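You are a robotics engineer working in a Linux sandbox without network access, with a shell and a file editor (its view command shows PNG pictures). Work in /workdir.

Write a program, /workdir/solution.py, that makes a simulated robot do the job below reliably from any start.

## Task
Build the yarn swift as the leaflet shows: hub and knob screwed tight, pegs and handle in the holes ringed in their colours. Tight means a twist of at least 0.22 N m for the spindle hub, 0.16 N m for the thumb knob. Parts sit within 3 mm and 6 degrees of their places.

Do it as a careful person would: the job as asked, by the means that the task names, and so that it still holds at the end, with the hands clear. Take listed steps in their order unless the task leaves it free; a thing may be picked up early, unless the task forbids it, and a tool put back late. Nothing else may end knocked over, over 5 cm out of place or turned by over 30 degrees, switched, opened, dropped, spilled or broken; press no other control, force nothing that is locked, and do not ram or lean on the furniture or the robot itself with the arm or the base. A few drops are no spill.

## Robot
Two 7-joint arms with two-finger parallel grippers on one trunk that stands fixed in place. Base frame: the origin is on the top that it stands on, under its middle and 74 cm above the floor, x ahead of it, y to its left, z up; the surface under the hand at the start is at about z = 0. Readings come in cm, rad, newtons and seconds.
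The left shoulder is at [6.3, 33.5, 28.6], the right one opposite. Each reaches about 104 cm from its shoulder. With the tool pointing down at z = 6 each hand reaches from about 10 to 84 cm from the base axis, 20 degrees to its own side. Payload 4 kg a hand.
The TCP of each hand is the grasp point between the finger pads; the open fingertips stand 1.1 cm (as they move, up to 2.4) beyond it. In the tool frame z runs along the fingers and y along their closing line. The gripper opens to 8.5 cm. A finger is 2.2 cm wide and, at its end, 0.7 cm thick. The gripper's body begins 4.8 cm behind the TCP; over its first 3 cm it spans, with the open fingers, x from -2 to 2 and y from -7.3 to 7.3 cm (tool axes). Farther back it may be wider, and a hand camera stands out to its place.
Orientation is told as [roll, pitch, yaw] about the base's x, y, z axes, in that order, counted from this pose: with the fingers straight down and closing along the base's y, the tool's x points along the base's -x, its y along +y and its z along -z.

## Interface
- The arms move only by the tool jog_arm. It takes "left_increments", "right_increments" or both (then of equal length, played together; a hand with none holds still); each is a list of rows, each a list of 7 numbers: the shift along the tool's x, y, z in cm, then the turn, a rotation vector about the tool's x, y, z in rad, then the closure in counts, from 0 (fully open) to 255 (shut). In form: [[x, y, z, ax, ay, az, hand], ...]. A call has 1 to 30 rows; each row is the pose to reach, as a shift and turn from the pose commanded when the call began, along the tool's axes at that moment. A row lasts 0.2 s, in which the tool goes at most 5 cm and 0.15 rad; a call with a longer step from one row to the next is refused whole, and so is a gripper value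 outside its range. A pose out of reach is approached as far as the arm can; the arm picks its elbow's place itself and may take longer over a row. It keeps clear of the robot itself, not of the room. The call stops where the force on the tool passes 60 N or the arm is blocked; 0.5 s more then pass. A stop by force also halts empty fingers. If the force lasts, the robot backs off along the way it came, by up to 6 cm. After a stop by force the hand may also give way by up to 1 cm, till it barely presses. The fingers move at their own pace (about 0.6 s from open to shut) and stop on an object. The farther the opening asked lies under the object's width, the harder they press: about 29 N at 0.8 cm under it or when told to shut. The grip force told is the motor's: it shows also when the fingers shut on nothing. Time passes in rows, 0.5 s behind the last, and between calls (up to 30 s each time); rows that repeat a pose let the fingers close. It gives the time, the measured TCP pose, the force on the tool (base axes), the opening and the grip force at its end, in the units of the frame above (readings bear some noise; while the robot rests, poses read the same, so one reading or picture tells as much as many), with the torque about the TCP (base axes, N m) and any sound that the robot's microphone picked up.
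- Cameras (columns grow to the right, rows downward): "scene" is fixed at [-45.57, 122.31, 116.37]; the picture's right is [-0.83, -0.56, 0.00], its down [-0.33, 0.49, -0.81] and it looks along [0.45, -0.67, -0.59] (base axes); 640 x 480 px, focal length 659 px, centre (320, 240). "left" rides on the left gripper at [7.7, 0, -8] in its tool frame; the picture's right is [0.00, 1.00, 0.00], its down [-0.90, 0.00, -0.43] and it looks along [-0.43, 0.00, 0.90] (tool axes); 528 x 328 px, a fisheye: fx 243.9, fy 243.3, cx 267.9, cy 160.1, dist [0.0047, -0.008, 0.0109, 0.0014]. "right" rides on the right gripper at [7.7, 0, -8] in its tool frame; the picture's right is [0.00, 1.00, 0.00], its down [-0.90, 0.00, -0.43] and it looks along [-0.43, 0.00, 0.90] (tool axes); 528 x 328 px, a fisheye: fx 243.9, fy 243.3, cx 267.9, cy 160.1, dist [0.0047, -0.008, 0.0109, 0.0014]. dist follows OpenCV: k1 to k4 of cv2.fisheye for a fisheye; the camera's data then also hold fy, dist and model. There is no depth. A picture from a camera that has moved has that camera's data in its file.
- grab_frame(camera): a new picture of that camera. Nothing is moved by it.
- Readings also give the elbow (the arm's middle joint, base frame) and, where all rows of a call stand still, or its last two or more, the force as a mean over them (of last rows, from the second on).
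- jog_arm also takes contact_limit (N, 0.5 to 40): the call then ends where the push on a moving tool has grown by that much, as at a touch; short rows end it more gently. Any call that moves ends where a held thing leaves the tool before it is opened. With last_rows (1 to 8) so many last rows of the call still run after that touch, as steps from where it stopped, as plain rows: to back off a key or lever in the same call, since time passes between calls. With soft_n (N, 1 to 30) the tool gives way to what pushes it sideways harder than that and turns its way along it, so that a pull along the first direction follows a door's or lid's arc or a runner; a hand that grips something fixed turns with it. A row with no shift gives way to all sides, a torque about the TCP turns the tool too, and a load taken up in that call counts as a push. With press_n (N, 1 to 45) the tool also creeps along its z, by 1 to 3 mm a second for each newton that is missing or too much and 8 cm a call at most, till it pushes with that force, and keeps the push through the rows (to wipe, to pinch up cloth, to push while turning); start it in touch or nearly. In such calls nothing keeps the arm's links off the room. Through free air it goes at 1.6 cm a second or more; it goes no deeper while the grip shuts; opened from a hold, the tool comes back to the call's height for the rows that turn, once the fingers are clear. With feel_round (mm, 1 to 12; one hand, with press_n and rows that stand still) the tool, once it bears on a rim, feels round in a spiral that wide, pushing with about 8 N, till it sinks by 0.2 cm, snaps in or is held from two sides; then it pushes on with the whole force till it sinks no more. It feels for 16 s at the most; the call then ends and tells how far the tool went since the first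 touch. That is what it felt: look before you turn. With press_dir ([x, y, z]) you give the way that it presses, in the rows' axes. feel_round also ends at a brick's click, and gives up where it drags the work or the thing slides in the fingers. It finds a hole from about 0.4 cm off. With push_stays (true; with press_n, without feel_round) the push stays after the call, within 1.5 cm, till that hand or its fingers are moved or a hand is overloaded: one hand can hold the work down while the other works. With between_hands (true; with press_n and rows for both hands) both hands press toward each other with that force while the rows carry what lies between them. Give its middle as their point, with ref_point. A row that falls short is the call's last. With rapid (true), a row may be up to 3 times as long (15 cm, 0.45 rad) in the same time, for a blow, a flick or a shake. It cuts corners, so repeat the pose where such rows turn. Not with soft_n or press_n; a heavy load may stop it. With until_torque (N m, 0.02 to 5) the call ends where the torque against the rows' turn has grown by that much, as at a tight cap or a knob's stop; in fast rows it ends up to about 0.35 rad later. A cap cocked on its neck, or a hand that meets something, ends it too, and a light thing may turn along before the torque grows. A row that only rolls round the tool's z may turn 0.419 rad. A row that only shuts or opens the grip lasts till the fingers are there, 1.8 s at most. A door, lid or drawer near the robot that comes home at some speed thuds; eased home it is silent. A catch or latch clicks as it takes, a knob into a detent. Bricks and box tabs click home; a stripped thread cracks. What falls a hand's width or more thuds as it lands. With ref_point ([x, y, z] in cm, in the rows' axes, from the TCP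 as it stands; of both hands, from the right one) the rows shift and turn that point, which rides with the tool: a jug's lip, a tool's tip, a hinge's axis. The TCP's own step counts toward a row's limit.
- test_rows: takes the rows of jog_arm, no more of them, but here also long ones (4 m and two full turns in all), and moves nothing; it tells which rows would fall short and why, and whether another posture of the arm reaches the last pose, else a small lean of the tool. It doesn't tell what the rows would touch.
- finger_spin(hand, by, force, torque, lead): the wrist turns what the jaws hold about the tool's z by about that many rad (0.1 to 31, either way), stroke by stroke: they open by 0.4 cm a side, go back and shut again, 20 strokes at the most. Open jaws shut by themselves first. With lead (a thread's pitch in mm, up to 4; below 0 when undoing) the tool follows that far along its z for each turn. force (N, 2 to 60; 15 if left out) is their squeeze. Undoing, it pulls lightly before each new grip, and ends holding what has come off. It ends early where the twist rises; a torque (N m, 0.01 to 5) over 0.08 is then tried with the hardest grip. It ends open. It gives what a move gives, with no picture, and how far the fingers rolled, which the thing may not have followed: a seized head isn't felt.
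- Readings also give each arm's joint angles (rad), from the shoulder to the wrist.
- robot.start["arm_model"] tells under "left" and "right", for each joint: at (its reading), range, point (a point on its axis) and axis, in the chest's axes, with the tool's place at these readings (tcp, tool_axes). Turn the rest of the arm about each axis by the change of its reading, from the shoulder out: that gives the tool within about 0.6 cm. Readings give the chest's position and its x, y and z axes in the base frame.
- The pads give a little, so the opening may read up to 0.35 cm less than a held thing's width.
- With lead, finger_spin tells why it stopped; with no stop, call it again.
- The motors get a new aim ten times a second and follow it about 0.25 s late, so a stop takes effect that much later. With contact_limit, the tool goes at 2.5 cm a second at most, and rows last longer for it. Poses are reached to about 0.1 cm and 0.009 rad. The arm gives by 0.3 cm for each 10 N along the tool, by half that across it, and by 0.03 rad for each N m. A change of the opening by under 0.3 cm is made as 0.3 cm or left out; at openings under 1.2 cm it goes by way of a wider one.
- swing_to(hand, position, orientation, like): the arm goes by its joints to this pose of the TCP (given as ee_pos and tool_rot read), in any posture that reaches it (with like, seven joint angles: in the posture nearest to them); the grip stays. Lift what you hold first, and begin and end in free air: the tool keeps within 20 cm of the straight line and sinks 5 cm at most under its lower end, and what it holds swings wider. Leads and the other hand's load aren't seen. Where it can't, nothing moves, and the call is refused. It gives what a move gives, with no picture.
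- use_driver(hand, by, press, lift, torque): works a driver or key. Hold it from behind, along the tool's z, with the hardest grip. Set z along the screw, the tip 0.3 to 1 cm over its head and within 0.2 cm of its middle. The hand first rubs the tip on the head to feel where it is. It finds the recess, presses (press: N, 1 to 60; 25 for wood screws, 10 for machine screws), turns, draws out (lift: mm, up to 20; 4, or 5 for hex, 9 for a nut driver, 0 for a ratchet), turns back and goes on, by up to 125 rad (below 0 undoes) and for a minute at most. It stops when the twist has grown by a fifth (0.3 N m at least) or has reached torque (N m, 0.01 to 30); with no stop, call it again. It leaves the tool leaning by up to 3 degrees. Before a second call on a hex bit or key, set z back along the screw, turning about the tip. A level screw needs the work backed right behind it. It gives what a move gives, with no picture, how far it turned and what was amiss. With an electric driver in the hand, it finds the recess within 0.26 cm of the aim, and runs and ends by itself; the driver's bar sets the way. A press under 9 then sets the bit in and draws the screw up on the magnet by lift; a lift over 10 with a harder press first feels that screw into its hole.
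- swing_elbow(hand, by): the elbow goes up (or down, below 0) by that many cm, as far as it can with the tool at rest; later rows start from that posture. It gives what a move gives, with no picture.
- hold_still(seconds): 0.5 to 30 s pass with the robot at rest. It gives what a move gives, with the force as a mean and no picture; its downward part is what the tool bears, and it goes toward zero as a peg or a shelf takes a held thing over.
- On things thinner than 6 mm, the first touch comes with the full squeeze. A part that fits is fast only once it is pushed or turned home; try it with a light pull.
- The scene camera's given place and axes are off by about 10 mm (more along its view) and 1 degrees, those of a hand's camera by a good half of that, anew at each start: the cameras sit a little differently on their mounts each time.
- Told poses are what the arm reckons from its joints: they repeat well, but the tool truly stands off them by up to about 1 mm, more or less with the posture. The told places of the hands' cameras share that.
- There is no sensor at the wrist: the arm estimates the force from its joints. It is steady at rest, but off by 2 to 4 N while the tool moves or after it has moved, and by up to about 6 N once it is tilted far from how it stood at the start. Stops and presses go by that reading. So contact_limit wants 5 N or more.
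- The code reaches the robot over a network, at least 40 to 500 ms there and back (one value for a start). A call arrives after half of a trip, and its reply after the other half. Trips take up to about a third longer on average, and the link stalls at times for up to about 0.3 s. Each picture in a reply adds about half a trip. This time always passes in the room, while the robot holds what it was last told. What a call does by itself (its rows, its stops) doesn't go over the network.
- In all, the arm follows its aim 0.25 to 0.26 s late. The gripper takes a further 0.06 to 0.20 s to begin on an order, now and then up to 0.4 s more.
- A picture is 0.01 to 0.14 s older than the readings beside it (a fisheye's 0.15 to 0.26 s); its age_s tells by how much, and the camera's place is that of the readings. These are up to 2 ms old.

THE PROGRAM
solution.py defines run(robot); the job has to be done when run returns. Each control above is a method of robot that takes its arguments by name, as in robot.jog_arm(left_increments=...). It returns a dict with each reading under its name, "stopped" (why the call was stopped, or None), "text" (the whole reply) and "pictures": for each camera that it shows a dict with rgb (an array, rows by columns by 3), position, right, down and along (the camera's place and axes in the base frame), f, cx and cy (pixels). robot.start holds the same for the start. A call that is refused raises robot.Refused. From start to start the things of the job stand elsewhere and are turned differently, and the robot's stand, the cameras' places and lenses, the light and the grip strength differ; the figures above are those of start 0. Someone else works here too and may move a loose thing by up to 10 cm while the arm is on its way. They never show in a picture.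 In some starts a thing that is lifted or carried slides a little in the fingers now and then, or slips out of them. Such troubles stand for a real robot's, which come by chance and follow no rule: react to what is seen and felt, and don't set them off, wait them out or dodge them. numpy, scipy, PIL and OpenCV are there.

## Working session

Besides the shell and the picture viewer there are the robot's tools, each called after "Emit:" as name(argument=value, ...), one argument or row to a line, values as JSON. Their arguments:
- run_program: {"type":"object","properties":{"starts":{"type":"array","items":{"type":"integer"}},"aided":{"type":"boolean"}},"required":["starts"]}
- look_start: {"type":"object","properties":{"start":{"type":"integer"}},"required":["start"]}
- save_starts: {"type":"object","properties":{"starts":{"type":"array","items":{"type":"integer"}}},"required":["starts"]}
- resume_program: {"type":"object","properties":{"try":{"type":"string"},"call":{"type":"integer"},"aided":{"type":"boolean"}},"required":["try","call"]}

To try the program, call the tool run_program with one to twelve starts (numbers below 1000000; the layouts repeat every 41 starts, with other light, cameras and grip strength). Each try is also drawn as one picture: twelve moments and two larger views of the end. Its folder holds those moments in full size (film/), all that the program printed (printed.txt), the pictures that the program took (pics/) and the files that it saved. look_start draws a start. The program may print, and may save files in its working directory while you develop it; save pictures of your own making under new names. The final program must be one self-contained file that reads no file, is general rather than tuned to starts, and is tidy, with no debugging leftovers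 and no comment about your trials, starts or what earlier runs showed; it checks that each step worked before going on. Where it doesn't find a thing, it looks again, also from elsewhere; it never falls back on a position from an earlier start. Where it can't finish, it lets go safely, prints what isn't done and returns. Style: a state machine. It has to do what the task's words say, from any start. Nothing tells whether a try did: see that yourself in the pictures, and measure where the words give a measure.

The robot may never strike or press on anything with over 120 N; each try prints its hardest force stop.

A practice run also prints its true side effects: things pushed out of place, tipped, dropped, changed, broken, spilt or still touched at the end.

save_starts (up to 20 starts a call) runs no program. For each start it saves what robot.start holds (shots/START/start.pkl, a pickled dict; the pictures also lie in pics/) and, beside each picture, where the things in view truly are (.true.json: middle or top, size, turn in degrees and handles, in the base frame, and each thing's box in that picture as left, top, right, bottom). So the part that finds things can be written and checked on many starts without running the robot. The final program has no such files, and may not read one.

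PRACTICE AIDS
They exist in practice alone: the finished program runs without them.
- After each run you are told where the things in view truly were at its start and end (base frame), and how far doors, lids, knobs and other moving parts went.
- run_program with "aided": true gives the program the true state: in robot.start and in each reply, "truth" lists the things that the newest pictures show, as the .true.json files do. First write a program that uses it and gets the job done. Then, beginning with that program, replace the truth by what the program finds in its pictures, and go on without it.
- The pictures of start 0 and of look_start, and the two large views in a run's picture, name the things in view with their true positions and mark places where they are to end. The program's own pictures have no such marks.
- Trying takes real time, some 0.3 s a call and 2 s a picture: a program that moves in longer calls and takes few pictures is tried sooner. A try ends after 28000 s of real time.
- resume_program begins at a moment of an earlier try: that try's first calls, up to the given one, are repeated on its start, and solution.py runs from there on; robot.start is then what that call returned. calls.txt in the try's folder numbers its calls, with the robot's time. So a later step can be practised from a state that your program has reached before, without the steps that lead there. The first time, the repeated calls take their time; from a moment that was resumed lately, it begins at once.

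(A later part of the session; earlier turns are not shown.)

```bash
cd /workdir; cat src/c_vision.py
```

```text
# ---------------------------------------------------------------- pictures

# Each colour's tint (log red/green, log blue/green) runs from a washed-out to a full one, and its log brightness
# lies in a range; all are counted from the table top's.
PALETTE = {
    BLUE: ((-0.02, 0.02), (0.01, -0.01), (-1.1, 0.4)),
    GREY: ((0.085, -0.07), (0.14, -0.14), (-0.7, 1.0)),
    DARK: ((0.06, -0.03), (0.16, -0.12), (-9.0, -0.95)),
    MINT: ((0.02, -0.17), (0.04, -0.24), (-0.2, 1.0)),
    BROWN: ((0.24, -0.14), (0.43, -0.37), (-9.0, -0.35)),
    TAN: ((0.25, -0.31), (0.35, -0.49), (-1.1, 0.4)),
    YELLOW: ((0.215, -0.53), (0.28, -0.9), (-1.5, 0.4)),
    GREEN: ((-0.2, -0.32), (-0.6, -0.68), (-9.0, -0.3)),
    TEAL: ((-0.35, -0.05), (-1.0, -0.02), (-9.0, -0.3)),
    RED: ((0.6, -0.03), (1.3, -0.15), (-9.0, -0.3)),
}

# LOOKS_LIKE[colour, label]: how well that label in a picture suits a surface of that colour.
LOOKS_LIKE = np.eye(NOTHING + 1)
LOOKS_LIKE[STEEL, [GREY, DARK]] = 1.0
LOOKS_LIKE[BROWN, DARK] = 0.8


def sample(image, pixels, interpolation=cv2.INTER_LINEAR, outside=0):
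    """The image's values at a two-dimensional array of pixels."""
    return cv2.remap(image, pixels.astype(np.float32), None, interpolation, borderValue=outside)


class View:
    """One picture of a hand camera, with each pixel labelled by its colour."""

    def __init__(self, picture, hand):
        self.hand = hand
        self.told_camera = camera_pose(picture)
        self.tool = self.told_camera @ inverse(hand.told_mount)
        self.focal = np.array([picture["f"], picture["fy"]])
        self.centre = np.array([picture["cx"], picture["cy"]])
        self.distortion = np.r_[np.array(picture["dist"])[::-1], 1.0]
        self.rgb = np.asarray(picture["rgb"], np.float32)
        self.fingers = (finger_solids(hand.opening), self.tool)
        red, green, blue = np.log(cv2.GaussianBlur(self.rgb, (0, 0), 0.8) + 5).transpose(2, 0, 1)
        self.tints = np.dstack([red - green, blue - green, (red + green + blue) / 3])
        rows, columns = np.indices(red.shape)
        self.in_lens = np.hypot(columns - self.centre[0], rows - self.centre[1]) < 258
        self.contrast = cv2.GaussianBlur(np.abs(self.tints[..., 2] - cv2.GaussianBlur(self.tints[..., 2], (0, 0), 2.0)), (0, 0), 1.0)
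        self.labels, self.near_green = None, None

    @property
    def camera(self):
        return self.told_camera @ self.hand.correction

    @property
    def eye(self):
        return self.camera[:3, 3]

    def project(self, points, camera=None):
        local = apply(inverse(self.camera if camera is None else camera), points)
        radius = np.maximum(np.hypot(local[..., 0], local[..., 1]), 1e-9)
        angle = np.arctan2(radius, local[..., 2])
        scale = angle * np.polyval(self.distortion, np.minimum(angle, 1.3) ** 2) / radius
        return local[..., :2] * scale[..., None] * self.focal + self.centre

    def table_tints(self):
        """The tints seen in front of the robot, where most of the picture is table top."""
        x, y = np.meshgrid(np.arange(10, 46, 0.5), np.arange(-25, 25, 0.5))
        pixels = self.project(np.dstack([x, y, 0 * x]))
        seen = sample(self.unhidden([self.fingers]).astype(np.uint8), pixels, cv2.INTER_NEAREST) > 0
        return sample(self.tints, pixels)[seen]

    def label(self):
        """Label the pixels, taking the table top as the measure of colour cast and of brightness."""
        self.tints[..., :2] -= self.hand.table_tint
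        clear = self.unhidden([self.fingers])
        brightness = self.tints[..., 2]
        table = (clear & (norm(self.tints[..., :2]) < 0.05)).astype(np.float32)
        usual = np.percentile(brightness[table > 0 if table.sum() > 500 else clear], 60)
        table *= np.abs(brightness - usual) < 0.5
        total, weight = (cv2.blur(cv2.blur(a, (91, 91)), (91, 91)) for a in (table * brightness, table))
        brightness -= (total + 0.05 * usual) / (weight + 0.05)
        distances = []
        for pale, full, levels in PALETTE.values():
            (da, db), a, b = np.subtract(full, pale).tolist(), self.tints[..., 0] - pale[0], self.tints[..., 1] - pale[1]
            share = np.clip((a * da + b * db) / (da * da + db * db), 0, 1)
            distances.append((a - share * da) ** 2 + (b - share * db) ** 2 + (0.2 * (brightness - np.clip(brightness, *levels))) ** 2)
        self.labels = np.where(clear, np.array(list(PALETTE))[np.argmin(distances, 0)], HIDDEN).astype(np.uint8)
        self.near_green = cv2.dilate((self.labels == GREEN).astype(np.uint8), np.ones((7, 7), np.uint8))
        return self

    def unhidden(self, bodies):
        """The pixels that none of the bodies covers."""
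        covered = np.zeros(self.in_lens.shape, np.uint8)
        for solids, T in bodies:
            eye = apply(inverse(T), self.eye)
            for solid in solids:
                pixels = self.project(apply(T, solid.outline(eye, 0.01)[0]))
                if len(pixels) > 2 and not solid.is_mark:
                    around = pixels - pixels.mean(0)
                    cv2.fillPoly(covered, [pixels[np.argsort(np.arctan2(*around.T))].round().astype(np.int32)], 1)
        return self.in_lens & (cv2.dilate(covered, np.ones((3, 3), np.uint8)) == 0)

    def labels_at(self, pixels):
        return sample(self.labels, pixels, cv2.INTER_NEAREST, HIDDEN)

    def meets(self, points, bodies):
        """Colour and solid of what the sight lines through the points meet first."""
        rays = points - self.eye
        return cast(self.eye, rays / norm(rays)[:, None], bodies + [self.fingers])


def camera_pose(picture):
    axes = np.array([picture["right"], picture["down"], picture["along"]], float).T
    return pose(picture["position"], Rotation.from_matrix(axes).as_matrix())


def table_tint(views):
    """The tint of the table top in one camera's pictures: the densest cluster among the bluer tints."""
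    tints = np.vstack([view.table_tints() for view in views])[:, :2]
    blueness = tints[:, 1] - tints[:, 0]
    tint = np.median(tints[blueness >= np.median(blueness)], 0)
    for _ in range(5):
        tint = tints[norm(tints - tint) < 0.05].mean(0)
    return tint


# ---------------------------------------------------------------- fitting shapes to pictures

class Outline:
    """The visible outline of one part in one view, and where the picture shows it."""

    def __init__(self, view, part, others, reach):
        self.view, self.part = view, part
        self.points = np.zeros((0, 3))
        self.normals = self.found = self.facing = self.sought = np.zeros((0, 2))
        points, outward, colours = self.visible(others)
        if not len(points):
            return
        pixels = view.project(points)
        normals = view.project(points + 0.01 * outward) - pixels
        scale = norm(normals) / 0.01
        normals /= norm(normals)[:, None]
        offset, valid, in_sight = self.search(pixels, normals, colours, np.maximum(reach * scale, 2.5))
        self.points = apply(inverse(part.pose), points[valid])
        self.facing, self.sought = outward[valid, :2], outward[in_sight | valid, :2]
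        self.normals, self.found = normals[valid], (pixels + offset[:, None] * normals)[valid]

    def visible(self, others):
        """Outline points that nothing covers and that have another colour beyond them."""
        view, part = self.view, self.part
        eye = apply(inverse(part.pose), view.eye)
        pieces = [(solid, *solid.outline(eye, 0.008 if solid.radius < 2 else 0.016)) for solid in part.shape.solids
                  if solid.radius / norm(solid.centre - eye) > 0.016 and solid.colour != HIDDEN]
        if not pieces:
            return (), (), ()
        points = apply(part.pose, np.vstack([p for _, p, _ in pieces]))
        outward = np.vstack([o for _, _, o in pieces]) @ part.pose[:3, :3].T
        colours, solids = (np.concatenate([np.full(len(p), f(solid)) for solid, p, _ in pieces]) for f in (lambda s: s.colour, id))
        keep = view.labels_at(view.project(points)[None])[0] != HIDDEN if len(points) else np.zeros(0, bool)
        points, outward, colours, solids = points[keep], outward[keep], colours[keep], solids[keep]
        pixel = outward * norm(points - view.eye)[:, None] / view.focal[0]
        probes = np.vstack([points + k * pixel for k in (-2, -0.3, 0.7, 2.5)])
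        distance, seen, met = (a.reshape(4, -1) for a in view.meets(probes, [part.body] + [other.body for other in others]))
        keep = ((met[1] == solids) & (seen[0] == colours) & (seen[2] != colours) & (seen[3] == seen[2]) & (seen[2] != HIDDEN)
                & (distance[2] > distance[1] - 0.3))
        is_spot = np.isin(solids, [id(solid) for solid, _, _ in pieces if solid.is_mark and solid.colour != part.shape.colour])
        return points[keep], outward[keep], np.where(is_spot, DARK, colours)[keep]

    def search(self, pixels, normals, colours, reach):
        """Along each normal: the offset at which the colour ends, first by the labels, then to a part of a pixel."""
        view = self.view
        span = np.ceil(min(reach.max(), 40)) + 3
        steps = np.arange(-span, span + 1)
        line = pixels[:, None] + steps[:, None] * normals[:, None]
        labels = view.labels_at(line)
        inside = np.where((colours == DARK)[:, None], -sample(view.tints, line)[..., 2] / 0.4, LOOKS_LIKE[colours[:, None], labels])
        step = sum(inside[:, 2 - k:-3 - k] - inside[:, 3 + k:inside.shape[1] - 2 + k] for k in range(3)) / 3
        middle = steps[2:-3] + 0.5
        step = np.minimum(step, 1.5) * (np.abs(middle) <= reach[:, None]) * (labels[:, 5:] != HIDDEN) * (labels[:, :-5] != HIDDEN)
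        best = (step * (1 - 0.3 * np.abs(middle) / reach[:, None])).argmax(1)
        valid = step[np.arange(len(best)), best] > 0.5
        in_sight = (labels[:, int(span) - 3:int(span) + 4] != HIDDEN).all(1)
        offset = middle[best]
        fine = np.arange(-3.5, 3.6, 0.5)
        along = np.c_[-normals[:, 1], normals[:, 0]]
        for _ in range(2):
            line = pixels[:, None] + (offset[:, None] + fine)[..., None] * normals[:, None]
            profile = sum(sample(view.rgb, line + k * along[:, None]) for k in (-1, 0, 1))
            inner, outer = profile[:, :3].mean(1), profile[:, -3:].mean(1)
            contrast = outer - inner
            hue = outer - inner * (np.sum(outer * inner, 1) / (np.sum(inner * inner, 1) + 1))[:, None]
            contrast = np.where((norm(hue) > 0.25 * norm(contrast))[:, None], hue, contrast)
            slope = np.maximum(np.diff(np.sum(profile * contrast[:, None], 2), axis=1), 0) ** 2 + 1e-9
            slope *= np.exp(-(fine[1:] - 0.25) ** 2 / 12)
            offset = offset + np.sum(slope * (fine[1:] - 0.25), 1) / slope.sum(1)
        return offset, valid, in_sight

    def errors(self, part_pose, camera):
        """The distances, in pixels, between the projected outline and the one in the picture."""
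        return np.sum((self.view.project(apply(part_pose, self.points), camera) - self.found) * self.normals, 1)

    def matched(self):
        """Which way the outline faces, seen from above, at each point that the picture bears out."""
        tolerance = np.maximum(1.5, 0.09 * self.view.focal[0] / norm(apply(self.part.pose, self.points) - self.view.eye))
        return self.facing[np.abs(self.errors(self.part.pose, self.view.camera)) < tolerance]


def motion(values):
    return pose(values[:3], turn(values[3:]))


def adjust(outlines_at, groups, reaches):
    """Least squares on outlines, searched within each of the reaches in turn.

    A group is (things, frame, spread): parts that move as one about the frame, or one hand whose camera is corrected;
    spread is how far each of the six shifts and turns is expected to go, 0 for not at all. Returns the last outlines.
    """
    spread = np.array([s for _, _, s in groups], float)
    free = np.argwhere(spread > 0)
    total = np.zeros_like(spread)
    for reach in reaches:
        outlines = outlines_at(reach)
        used = [outline for outline in outlines if len(outline.points)]
        for softness in (2.0, 1.0, 0.5) if used else ():
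            errors = [outline.errors(outline.part.pose, outline.view.camera) for outline in used]
            slopes = np.zeros((len(free), sum(map(len, errors))))
            for row, (g, k) in zip(slopes, free):
                things, frame, _ = groups[g]
                nudge, start = motion(np.eye(6)[k] * 1e-4), 0
                for outline, error in zip(used, errors):
                    if outline.part in things:
                        moved = outline.errors(frame @ nudge @ inverse(frame) @ outline.part.pose, outline.view.camera)
                    else:
                        moved = outline.errors(outline.part.pose, outline.view.camera @ nudge) if outline.view.hand in things else error
                    row[start:start + len(error)] = (moved - error) / 1e-4
                    start += len(error)
            errors = np.concatenate(errors)
            weights = 0.3 / (1 + (errors / (softness * max(1.0, np.median(np.abs(errors)) * 2))) ** 2)
            stiffness = spread[spread > 0] ** -2.0
            step = np.zeros_like(spread)
            step[spread > 0] = -np.linalg.solve(slopes * weights @ slopes.T + np.diag(stiffness),
                                                slopes * weights @ errors + stiffness * total[spread > 0])
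            total += step
            for (things, frame, _), values in zip(groups, step):
                for thing in things:
                    if frame is None:
                        thing.correction = thing.correction @ motion(values)
                    else:
                        thing.pose = frame @ motion(values) @ inverse(frame) @ thing.pose
    return outlines


class Part:
    """One thing on the table; pose is None while its place isn't known."""

    def __init__(self, name, T=None):
        self.name, self.shape, self.pose = name, SHAPES[name], T
        self.last_seen = None  # where to look first while it is lost
        self.step = None  # the step that built it in
        self.hole = None  # where it stands in the peg block
        self.dead_ends = []  # poses from which it couldn't be brought to its place

    def lose(self):
        self.last_seen, self.pose, self.hole = self.middle, None, None

    def has_lain(self, T):
        """Whether the pose is much like one of its dead ends."""
        axis = 2 if self.shape.is_turned else 0
        return any(norm((T - old)[:3, 3]) < 2.5 and T[:3, axis] @ old[:3, axis] > 0.95 and T[2, 2] - old[2, 2] < 0.3 for old in self.dead_ends)

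    @property
    def has_fallen(self):
        """Whether it has been lost before, and so may lie any way up."""
        return self.last_seen is not None

    @property
    def body(self):
        return self.shape.solids, self.pose

    @property
    def middle(self):
        return apply(self.pose, self.shape.middle)

    @property
    def cloud(self):
        return apply(self.pose, self.shape.cloud)

    @property
    def yaw(self):
        return azimuth(self.pose[:, 0])

    @property
    def upright(self):
        return bool(self.pose[2, 2] > 0.95)
```

```bash
cd /workdir; cat src/d_find.py src/e_hand.py
```

```text
# ---------------------------------------------------------------- finding things

TABLE_HALF = np.array([42.5, 62.5])
ON_TABLE = (3, 3, 0, 0, 0, 0.3)
ASKEW = (1.5, 1.5, 1.5, 0.15, 0.15, 0.15)
MOUNT_SPREAD = (0.6, 0.6, 0.6, 0.012, 0.012, 0.012)


def fit_groups(parts, views, others, groups, reaches):
    """Adjust the groups to the parts' outlines; returns the share then matched, in all and in the worst direction, as a mean."""
    def outlines_at(reach):
        return [Outline(view, part, [other for other in everything if other is not part], reach) for view in views for part in parts]

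    everything = parts + [other for other in others if other not in parts]
    outlines = adjust(outlines_at, groups, reaches)
    sought = np.vstack([np.zeros((0, 2))] + [outline.sought for outline in outlines])
    matched = np.vstack([np.zeros((0, 2))] + [outline.matched() for outline in outlines])
    share, prior = len(matched) / max(20, len(sought)), 4 * np.eye(2)
    return (share + np.linalg.eigvals(np.linalg.solve(sought.T @ sought + prior, matched.T @ matched + share * prior)).real.min()) / 2


def fit(part, views, others, spread=ON_TABLE, reaches=(1.0, 0.4), frame=None):
    """Move the part onto its outline, about its middle unless a frame is given."""
    return fit_groups([part], views, others, [([part], pose(part.middle) if frame is None else frame, spread)], reaches)


def calibrate(parts, views, others, reaches):
    """Correct the mounts of the cameras together with the places of the parts that they see."""
    hands = {view.hand.side: view.hand for view in views}.values()
    groups = [([part], pose(part.middle), ON_TABLE) for part in parts] + [([hand], None, MOUNT_SPREAD) for hand in hands]
    return fit_groups(parts, views, others, groups, reaches)


def likeness(part, views, others):
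    """How well the pictures bear out the part at its pose, from 0 to 1, and how much of it is in sight, in views."""
    hits, counts, whole = np.zeros(3), np.zeros(3), 1e-9
    bodies = [part.body] + [other.body for other in others if other is not part]
    for view in views:
        eye = apply(inverse(part.pose), view.eye)
        inner, outer = [], []
        for solid in part.shape.solids:
            size = solid.radius / norm(solid.centre - eye)
            points, outward = solid.outline(eye, min(size / 2, 0.02))
            if size > 0.006:
                inner += [points + (solid.centre - points) * 0.6 - 0.15 * outward * (solid.radius > 2)]
                outer += [points + outward * np.maximum(0.5, 0.015 * norm(points - eye))[:, None]] * (not solid.is_mark)
        if not outer:
            continue
        inner, outer = (apply(part.pose, np.vstack(points)) for points in (inner, outer))
        points = np.vstack([inner, outer])
        pixels = view.project(points)[None]
        labels, brightness = view.labels_at(pixels)[0], sample(view.tints, pixels)[0, :, 2]
        _, colours, solids = view.meets(points, bodies)
        is_inner = np.arange(len(points)) < len(inner)
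        own = np.isin(solids, [id(solid) for solid in part.shape.solids]) & is_inner
        seen = (labels != HIDDEN) & (colours != HIDDEN)
        body = seen & own & (colours == part.shape.colour)
        if part.shape.colour == BROWN:
            body &= sample(view.near_green, pixels, cv2.INTER_NEAREST)[0] == 0
        if not body.any():
            continue
        around, detail = seen & ~is_inner & (colours != part.shape.colour), seen & own & (colours != part.shape.colour)
        same = labels == part.shape.colour
        shows_detail = np.where(colours == STEEL, (labels == GREY) | ~same & (sample(view.contrast, pixels)[0] > 0.03),
                                (labels == colours) | (brightness < np.median(brightness[body]) - 0.25))
        weight = body.sum() ** -0.5 / norm(part.middle - view.eye) ** 2
        hits += weight * np.array([(body & same).sum(), (around & ~same).sum(), (detail & shows_detail).sum()])
        counts += weight * np.array([body.sum(), around.sum(), detail.sum()])
        whole += (seen & own).sum() / len(inner)
    body, around, detail = np.where(counts > 0, hits / np.maximum(counts, 1e-12), (0, 1, 0.5))
    return body * around * (0.7 + 0.3 * detail), whole


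def rating(part, views, others, matched):
    """How well a fitted pose is borne out, by the colours and by the share of the outline that is matched."""
    score, sight = likeness(part, views, others)
    return (2 * score + min(matched, score + 0.2)) / 3 if sight > 0.3 and part.cloud[:, 2].min() > -0.5 else 0.0


def spots_seen(part, views, others):
    """How many more of the part's holes and dark pads show where they are due than don't, in each view."""
    count, bodies = 0, [part.body] + [other.body for other in others if other is not part]
    for view, spot in itertools.product(views, [solid for solid in part.shape.solids if solid.colour == DARK]):
        points = apply(part.pose, spot.centre + np.outer((0, -1, 1), (spot.radius + 0.85, 0, 0)))
        pixels = view.project(points)[None]
        if view.meets(points[:1], bodies)[2][0] == id(spot) and view.labels_at(pixels)[0, 0] != HIDDEN:
            inside, *beside = sample(view.tints, pixels)[0, :, 2]
            count += 1 if inside < min(beside) - 0.15 else -1
    return count / len(views)


def resting(shape, rotation, x, y):
    """The pose in which the shape, turned so, rests on the table with its middle over the point."""
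    T = pose((0, 0, 0), rotation)
    return shifted(T, np.r_[(x, y) - apply(T, shape.middle)[:2], -apply(T, shape.corners)[:, 2].min()])


def levelled(part):
    """The part's rotation after the least turn that lays it on a face, or a turned part on its side."""
    up = part.pose[2, :3]
    face = part.pose[:3, :3] @ max((up * (0, 0, 1), up * (part.shape.is_turned, 1, 0)), key=norm)
    axis = np.cross(face, UP)
    return turn(axis / max(norm(axis), 1e-9) * np.arctan2(norm(axis), face[2])) @ part.pose[:3, :3]


def settle(part, views, others):
    """Make out how a part that has fallen lies: which of its sides is up, and whether it leans on something."""
    others = [other for other in others if other is not part and is_near(other, part)]
    shape, middle, level = part.shape, part.middle, levelled(part)
    if not shape.is_turned:
        turns = [turn(UP * flip) @ turn([roll, 0, 0]) for flip in (0, np.pi)[:1 + (shape.colour == YELLOW)] for roll in np.arange(4) * np.pi / 2]
    elif abs(level[2, 2]) < 0.7:
        turns = [np.eye(3), level.T @ turn(UP * np.pi) @ level]
    else:
        turns = [np.eye(3)] + [turn([np.pi, 0, 0])] * (shape.colour == TEAL)
    starts = [(resting(shape, level @ R, *middle[:2]), ON_TABLE, 0.0) for R in turns]
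    if others or shape.colour in (RED, BROWN):
        starts += [(part.pose @ pose(shape.middle - R @ shape.middle, R), ASKEW, 0.04) for R in turns]
    ranked = []
    for part.pose, spread, doubt in starts:
        score = rating(part, views, others, fit(part, views, others, spread, (1.5, 0.8, 0.4)))
        ranked.append((score + 0.04 * spots_seen(part, views, others) - doubt, part.pose))
    note("   settle", part.name, [round(float(r[0]), 2) for r in ranked])  # dev
    part.pose = max(ranked, key=lambda entry: entry[0])[1]


def is_near(a, b):
    return norm(a.cloud[::7, None] - b.cloud[::7]).min() < 6


def stances(shape):
    """The ways in which a shape can rest on the table, the usual ones first; what is long lies along x."""
    if shape.is_turned:
        turns = [(0, 0, 0), (0, np.pi / 2, 0)] + [(np.pi, 0, 0)] * (shape.colour == TEAL)
    else:
        turns = [(0, 0, 0)] + [(np.pi / 2, 0, 0), (np.pi, 0, 0)] * int(shape.size[1] < 4)
    poses = [pose(-turn(t) @ shape.middle, turn(t)) for t in turns]
    return [shifted(T, -UP * apply(T, shape.corners)[:, 2].min()) for T in poses]


class TableMap:
    """A grid over the table on which the pictures are laid, seen from above."""

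    def __init__(self, low=(-20, -95), high=(95, 95), cell=0.5):
        self.cell = cell
        x, y = np.meshgrid(*(np.arange(a, b, cell) for a, b in zip(low, high)), indexing="ij")
        self.points = np.dstack([x, y, 0 * x])

    def tally(self, views, height, colours, hidden_by=()):
        """For each cell at that height: the weights of the views that show one of the colours there, and of all that see it."""
        points = self.points + UP * height
        showing, seeing = np.zeros((2, *points.shape[:2]), np.float32)
        for view in views:
            labels = np.where(view.unhidden(hidden_by), view.labels, HIDDEN).astype(np.uint8) if hidden_by else view.labels
            labels = sample(labels, view.project(points), cv2.INTER_NEAREST, HIDDEN)
            weight = (np.abs(view.eye[2] - height) / norm(points - view.eye)) ** 2
            showing += weight * np.isin(labels, colours)
            seeing += weight * (labels != HIDDEN)
        return showing, seeing

    def match(self, evidence, patches, yaws, count, apart):
        """The best places (score, x, y, yaw) for a pattern of weighted rectangles (weight, x range, y range)."""
        size = int(max(np.hypot(np.abs(x).max(), np.abs(y).max()) for _, x, y in patches) / self.cell) + 1
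        offsets = np.dstack(np.mgrid[-size:size + 1, -size:size + 1]) * self.cell
        best, best_yaw = np.full(evidence.shape, -np.inf), np.zeros(evidence.shape)
        for yaw in yaws:
            u, v = offsets @ heading(yaw)[:2], offsets @ heading(yaw + np.pi / 2)[:2]
            masks = [(weight, (x[0] <= u) & (u <= x[1]) & (y[0] <= v) & (v <= y[1])) for weight, x, y in patches]
            kernel = sum(weight * mask / max(1, mask.sum()) for weight, mask in masks)
            score = cv2.filter2D(evidence, -1, kernel.astype(np.float32), borderType=cv2.BORDER_CONSTANT)
            best_yaw[score > best] = yaw
            best = np.maximum(best, score)
        places = []
        for _ in range(count):
            cell = np.unravel_index(best.argmax(), best.shape)
            places.append((best[cell], *self.points[cell][:2], best_yaw[cell]))
            away = (self.points - self.points[cell]) @ turn(UP * best_yaw[cell])
            best[norm(away[..., :2] / apart) < 1] = -np.inf
        return places


def proposals(part, views, others, grid, stance):
    """Poses in that stance at which the pictures show a patch of the part's colour and size."""
    shape = part.shape
    corners = apply(stance, np.vstack([solid.corners for solid in shape.bulk if solid.colour == shape.colour]))
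    low, high = corners.min(0), corners.max(0)
    half, middle = (high - low)[:2] / 2, (high + low) / 2
    is_round = shape.is_turned and abs(stance[2, 2]) > 0.9
    showing, seeing = grid.tally(views, middle[2], [shape.colour] + [GREEN] * (shape.colour == BROWN), [other.body for other in others])
    evidence = showing / (seeing + 0.05)
    patches = [(weight, (-x, x), (-y, y)) for weight, (x, y) in ((1.6, half * (0.85 if is_round else 1)), (-1.6, half + 1.2))]
    yaws = [0.0] if is_round else np.arange(0, np.pi, min(0.4, 1.2 / half.max()))
    places = grid.match(evidence, patches, yaws, 5 if is_round or half.max() > 2 else 2, np.maximum(2.5, half))
    flips = [0] if is_round else deg(np.arange(0, 360, 15)) if half.max() < 2 else [0, np.pi]
    slides = (0, -1.5) if shape is SHAPES["upper arm"] else (0,)
    return [flat_pose(x, y, 0, yaw + flip) @ shifted(stance, -middle * (1, 1, 0) - (slide, 0, 0))
            for score, x, y, yaw in places if score > max(0.1, 0.4 * places[0][0]) for flip in flips for slide in slides]


def find(part, views, others, allowed, least, rests=None, spread=ON_TABLE):
    """Search the views for the part in any of its rests; its pose is left at None unless it scores at least so much."""
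    others, grid = [other for other in others if other is not part], TableMap()
    best = (least, None)
    for stance in rests or stances(part.shape):
        ranked = []
        for part.pose in proposals(part, views, others, grid, stance):
            if allowed(part):
                ranked.append((likeness(part, views, others)[0], part.pose))
        for _, part.pose in sorted(ranked, key=lambda entry: -entry[0])[:3]:
            near = [other for other in others if norm(other.middle - part.middle) < 10 + (other.shape.size.max() + part.shape.size.max()) / 2]
            matched = fit(part, views, near, spread, (1.0, 0.4) if spread is ON_TABLE else (2.5, 1.0, 0.4))
            score = rating(part, views, near, matched)
            trace('   ', part.name, stance[2, 2].round(), part.middle, np.degrees(part.yaw).round(), round(score, 2), round(matched, 2))  # dev
            if score > best[0]:
                best = (score, part.pose)
        if best[0] > 0.82 and best[1] is not None:
            break
        best = (best[0] + 0.02, best[1])
    part.pose = best[1]
    return best[0] if part.pose is not None else 0.0


def find_table(views):
    """The pose of the table top, its x pointing at the wall behind it."""
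    grid = TableMap((-50, -110), (110, 110), 1.0)
    showing, seeing = grid.tally(views, 0, [BLUE])
    patches = [(weight, (-x, x), (-y, y)) for weight, (x, y) in ((1, TABLE_HALF), (-1, TABLE_HALF + 8))]
    _, x, y, yaw = grid.match((showing - 0.4 * seeing) / (seeing + 0.05), patches, deg(np.arange(-75, 76, 1.5)), 1, 1)[0]
    return flat_pose(x, y, 0, yaw)


def find_leaflet(views, ahead):
    """The leaflet's pose: where a piece as wide as it is cut out of the table top, its front towards the robot."""
    grid = TableMap((25, -70), (95, 70))
    showing, seeing = grid.tally(views, 0, [BLUE])
    blue = np.minimum(2 * showing / (seeing + 0.02), 1)
    patches = [(-2, (-9.65, -7), (-21, 21)), (-1, (-9.65, 0), (-21, -18)), (-1, (-9.65, 0), (18, 21)), (-1, (-9.65, 5), (-21, 21)),
               (1, (-12.5, -9.65), (-21, 21)), (0.5, (-9.65, -3), (21, 24)), (0.5, (-9.65, -3), (-24, -21))]
    score, x, y, yaw = grid.match(blue, patches, ahead + deg(np.arange(-40, 41, 1.5)), 1, 1)[0]
    return flat_pose(x, y, 0, yaw) if score > 0.6 else None


# ---------------------------------------------------------------- the hands

WRIST, UPPER_LINK, FOREARM = 30.95, 42.1, 31.4
TWIST_LOW, TWIST_HIGH = deg(45), deg(315)
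FULL_OPENING, SHUT = 8.6, 255
ROW_SHIFT, ROW_TURN, ROWS = 4.0, 0.14, 30


def densify(poses, shift=ROW_SHIFT, angle=ROW_TURN):
    """The path after its first pose, in steps no longer than a row may be."""
    steps = []
    for a, b in zip(poses, poses[1:]):
        way, spin = b[:3, 3] - a[:3, 3], rotvec(inverse(a) @ b)
        count = int(max(norm(way) / shift, norm(spin) / angle)) + 1
        steps += [pose(a[:3, 3] + way * k / count, a[:3, :3] @ turn(spin * k / count)) for k in range(1, count + 1)]
    return steps


class Hand:
    """One arm with its gripper and its camera."""

    def __init__(self, robot, side, readings):
        self.robot, self.side, self.readings = robot, side, readings
        self.sign = 1 if side == "left" else -1
        self.base = np.array([*robot.start["arm_model"][side]["point"][0][:2], 0.0])
        self.shoulder = self.base + UP * robot.start["chest position"][2]
        self.closure = 0
        self.load, self.hold = None, None
        self.told_mount = inverse(self.pose) @ camera_pose(robot.start["pictures"][side])
        self.correction, self.table_tint = np.eye(4), None

    def reading(self, name):
        return np.array(self.readings[f"{self.side}_{name}"])

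    @property
    def pose(self):
        return pose(self.reading("ee_pos"), Rotation.from_euler("xyz", self.reading("tool_rot")).as_matrix() @ TOOL_DOWN)

    @property
    def opening(self):
        return float(self.reading("width"))

    def look(self, labelled=True):
        picture = self.robot.grab_frame(camera=self.side)
        DEV["truth"] = picture.get("truth"); DEV["pics"].append({**picture["pictures"][self.side], "hand": self.side, "truth": DEV["truth"], "st": {k: v for k, v in self.readings.items() if k not in ("pictures", "arm_model", "truth")}, "t": DEV["t"], "correction": self.correction, "parts": [(p.name, p.pose) for p in DEV["scene"].things]})  # dev
        view = View(picture["pictures"][self.side], self)
        return view.label() if labelled else view

    # The arm's own coordinates of a tool pose: azimuth and radius about its base, height, twist, lean and bank.
    # The twist is the yaw counted from the azimuth; the last joint limits it to less than a full turn.

    def coordinates(self, T):
        yaw, lean, bank = tool_angles(T)
        out = T[:3, 3] - self.base
        return np.array([azimuth(out), norm(out[:2]), out[2], (yaw - azimuth(out)) % (2 * np.pi), lean, bank])

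    def place_of(self, coordinates):
        direction, radius, height, twist, lean, bank = coordinates
        return tool_pose(self.base + heading(direction) * radius + UP * height, direction + twist, lean, bank)

    @property
    def here(self):
        """The present coordinates, the twist unwrapped as the last joint stands."""
        coordinates = self.coordinates(self.pose)
        twist = np.pi - self.sign * self.reading("joint angles")[6]
        coordinates[3] = twist + wrap(coordinates[3] - twist)
        return coordinates

    def strain(self, T):
        """How awkward a pose is for the arm with its elbow up; infinite out of reach."""
        out = T[:3, 3] - WRIST * T[:3, 2] - self.shoulder
        distance, radius, direction = norm(out), norm(out[:2]), azimuth(out)
        if not 24.5 < distance < 72 or radius < 18 or T[2, 2] > -0.45:
            return np.inf
        dip = np.arctan2(out[2], radius) - np.arccos((FOREARM ** 2 + distance ** 2 - UPPER_LINK ** 2) / (2 * FOREARM * distance))
        forward, side = heading(direction), heading(direction + np.pi / 2)
        forearm, under = forward * np.cos(dip) + UP * np.sin(dip), forward * np.sin(dip) - UP * np.cos(dip)
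        bend = np.arccos(np.clip(forearm @ T[:3, 2], -1, 1))
        strain = np.inf
        for branch in (1, -1) if bend < deg(110) else ():
            roll = np.arctan2(branch * side @ T[:3, 2], branch * under @ T[:3, 2])
            hinge = side * np.cos(roll) - under * np.sin(roll)
            twist = abs(np.arctan2(-hinge @ T[:3, 0], -hinge @ T[:3, 1]))
            if abs(roll) < deg(125 if branch > 0 else 50) and twist < deg(152):
                excess = [(distance - 64) / 5, (31 - distance) / 4, (twist - deg(110)) / deg(25), (abs(roll) - deg(30)) / deg(50)]
                strain = min(strain, np.sum(np.maximum(excess, 0) ** 2) + (branch < 0))
        return strain

    def rows(self, poses):
        rows, start, last = [], inverse(self.pose), np.zeros(3)
        for T in poses:
            spin = rotvec(start @ T)
            last = min(spin, spin * (1 - 2 * np.pi / max(norm(spin), 1e-9)), key=lambda option: norm(option - last))
            rows.append([*map(float, (start @ T)[:3, 3]), *map(float, last), self.closure])
        return rows

    def reaches(self, poses):
        """Whether the robot finds the whole path in reach."""
        picks = np.unique(np.linspace(0, len(poses) - 1, ROWS).round().astype(int))
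        try:
            text = self.robot.test_rows(**{f"{self.side}_increments": self.rows([poses[k] for k in picks])})["text"]
        except self.robot.Refused as refusal:
            note("test_rows refused", refusal)  # dev
            return False
        if "every row is in reach" not in text: note("test_rows", text[:300])  # dev
        return "every row is in reach" in text

    def jog(self, rows, **options):
        return jog({self: rows}, **options)

    def follow(self, poses, shift=ROW_SHIFT, angle=ROW_TURN):
        """Move through free air, and come to rest."""
        follow({self: densify([self.pose, *poses], shift, angle)})

    def probe(self, T, force, shift=0.3):
        """Move to the pose, but stop at a touch; returns how far the tool stands above it."""
        for first in range(3):
            poses = densify([self.pose, T], shift)
            if self.jog(self.rows(poses[:ROWS]), contact_limit=force) or len(poses) <= ROWS:
                break
        return self.pose[2, 3] - T[2, 3]

    def open(self, opening):
        """Set the opening, without moving the tool."""
        self.load = None
        closure = int(np.clip(round(SHUT * (1 - opening / FULL_OPENING)), 0, SHUT))
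        if closure != self.closure:
            self.closure = closure
            self.jog([[0] * 6 + [closure]])

    def grip(self, part, width):
        """Shut the fingers on the part, and check that they stop at its width."""
        self.closure = SHUT
        self.jog([[0] * 6 + [SHUT]])
        if not -0.45 < self.opening - width < 0.4:
            raise Trouble(f"the fingers found {self.opening:.1f} cm where the {part.name} is {width:.1f} cm wide")
        self.load, self.hold, part.hole = part, inverse(self.pose) @ part.pose, None

    def carried(self):
        """Check that the load is still between the fingers, and update its pose."""
        if self.load:
            self.load.pose = self.pose @ self.hold
            if self.opening < 0.45:
                part, self.load = self.load, None
                part.lose()
                raise Trouble(f"the {part.name} slipped out of the fingers")


def jog(rows, **options):
    """One call of jog_arm, with rows for one hand or both; returns why it ended early, or None."""
    first = next(iter(rows))
    reply = first.robot.jog_arm(**{f"{hand.side}_increments": rows[hand] for hand in rows}, **options)
    first.readings.update(reply)
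    DEV["t"] = reply["time_s"]  # dev
    extra = [l.split("; the commanded")[0][:130] for l in reply["text"].split("\n") if not l.startswith(("time_s", "left_", "right_", "chest", "left joints", "right joints", "stops so far")) and "as much as was asked" not in l]  # dev
    if extra: note("   |", extra, "z", first.pose[2, 3], "F", first.reading("ft_force"))  # dev
    for hand in rows:
        hand.carried()
    return reply["stopped"] or ("out of reach" if "out of reach" in reply["text"] else None)


def follow(paths):
    """Play the hands' paths together, with two rows of rest at the end."""
    count = max(map(len, paths.values())) + 2
    for first in range(0, count, ROWS):
        picks = range(first, min(first + ROWS, count))
        stop = jog({hand: hand.rows([path[min(k, len(path) - 1)] for k in picks]) for hand, path in paths.items()})
        if stop:
            raise Trouble(f"the arm stopped short ({stop})")
```

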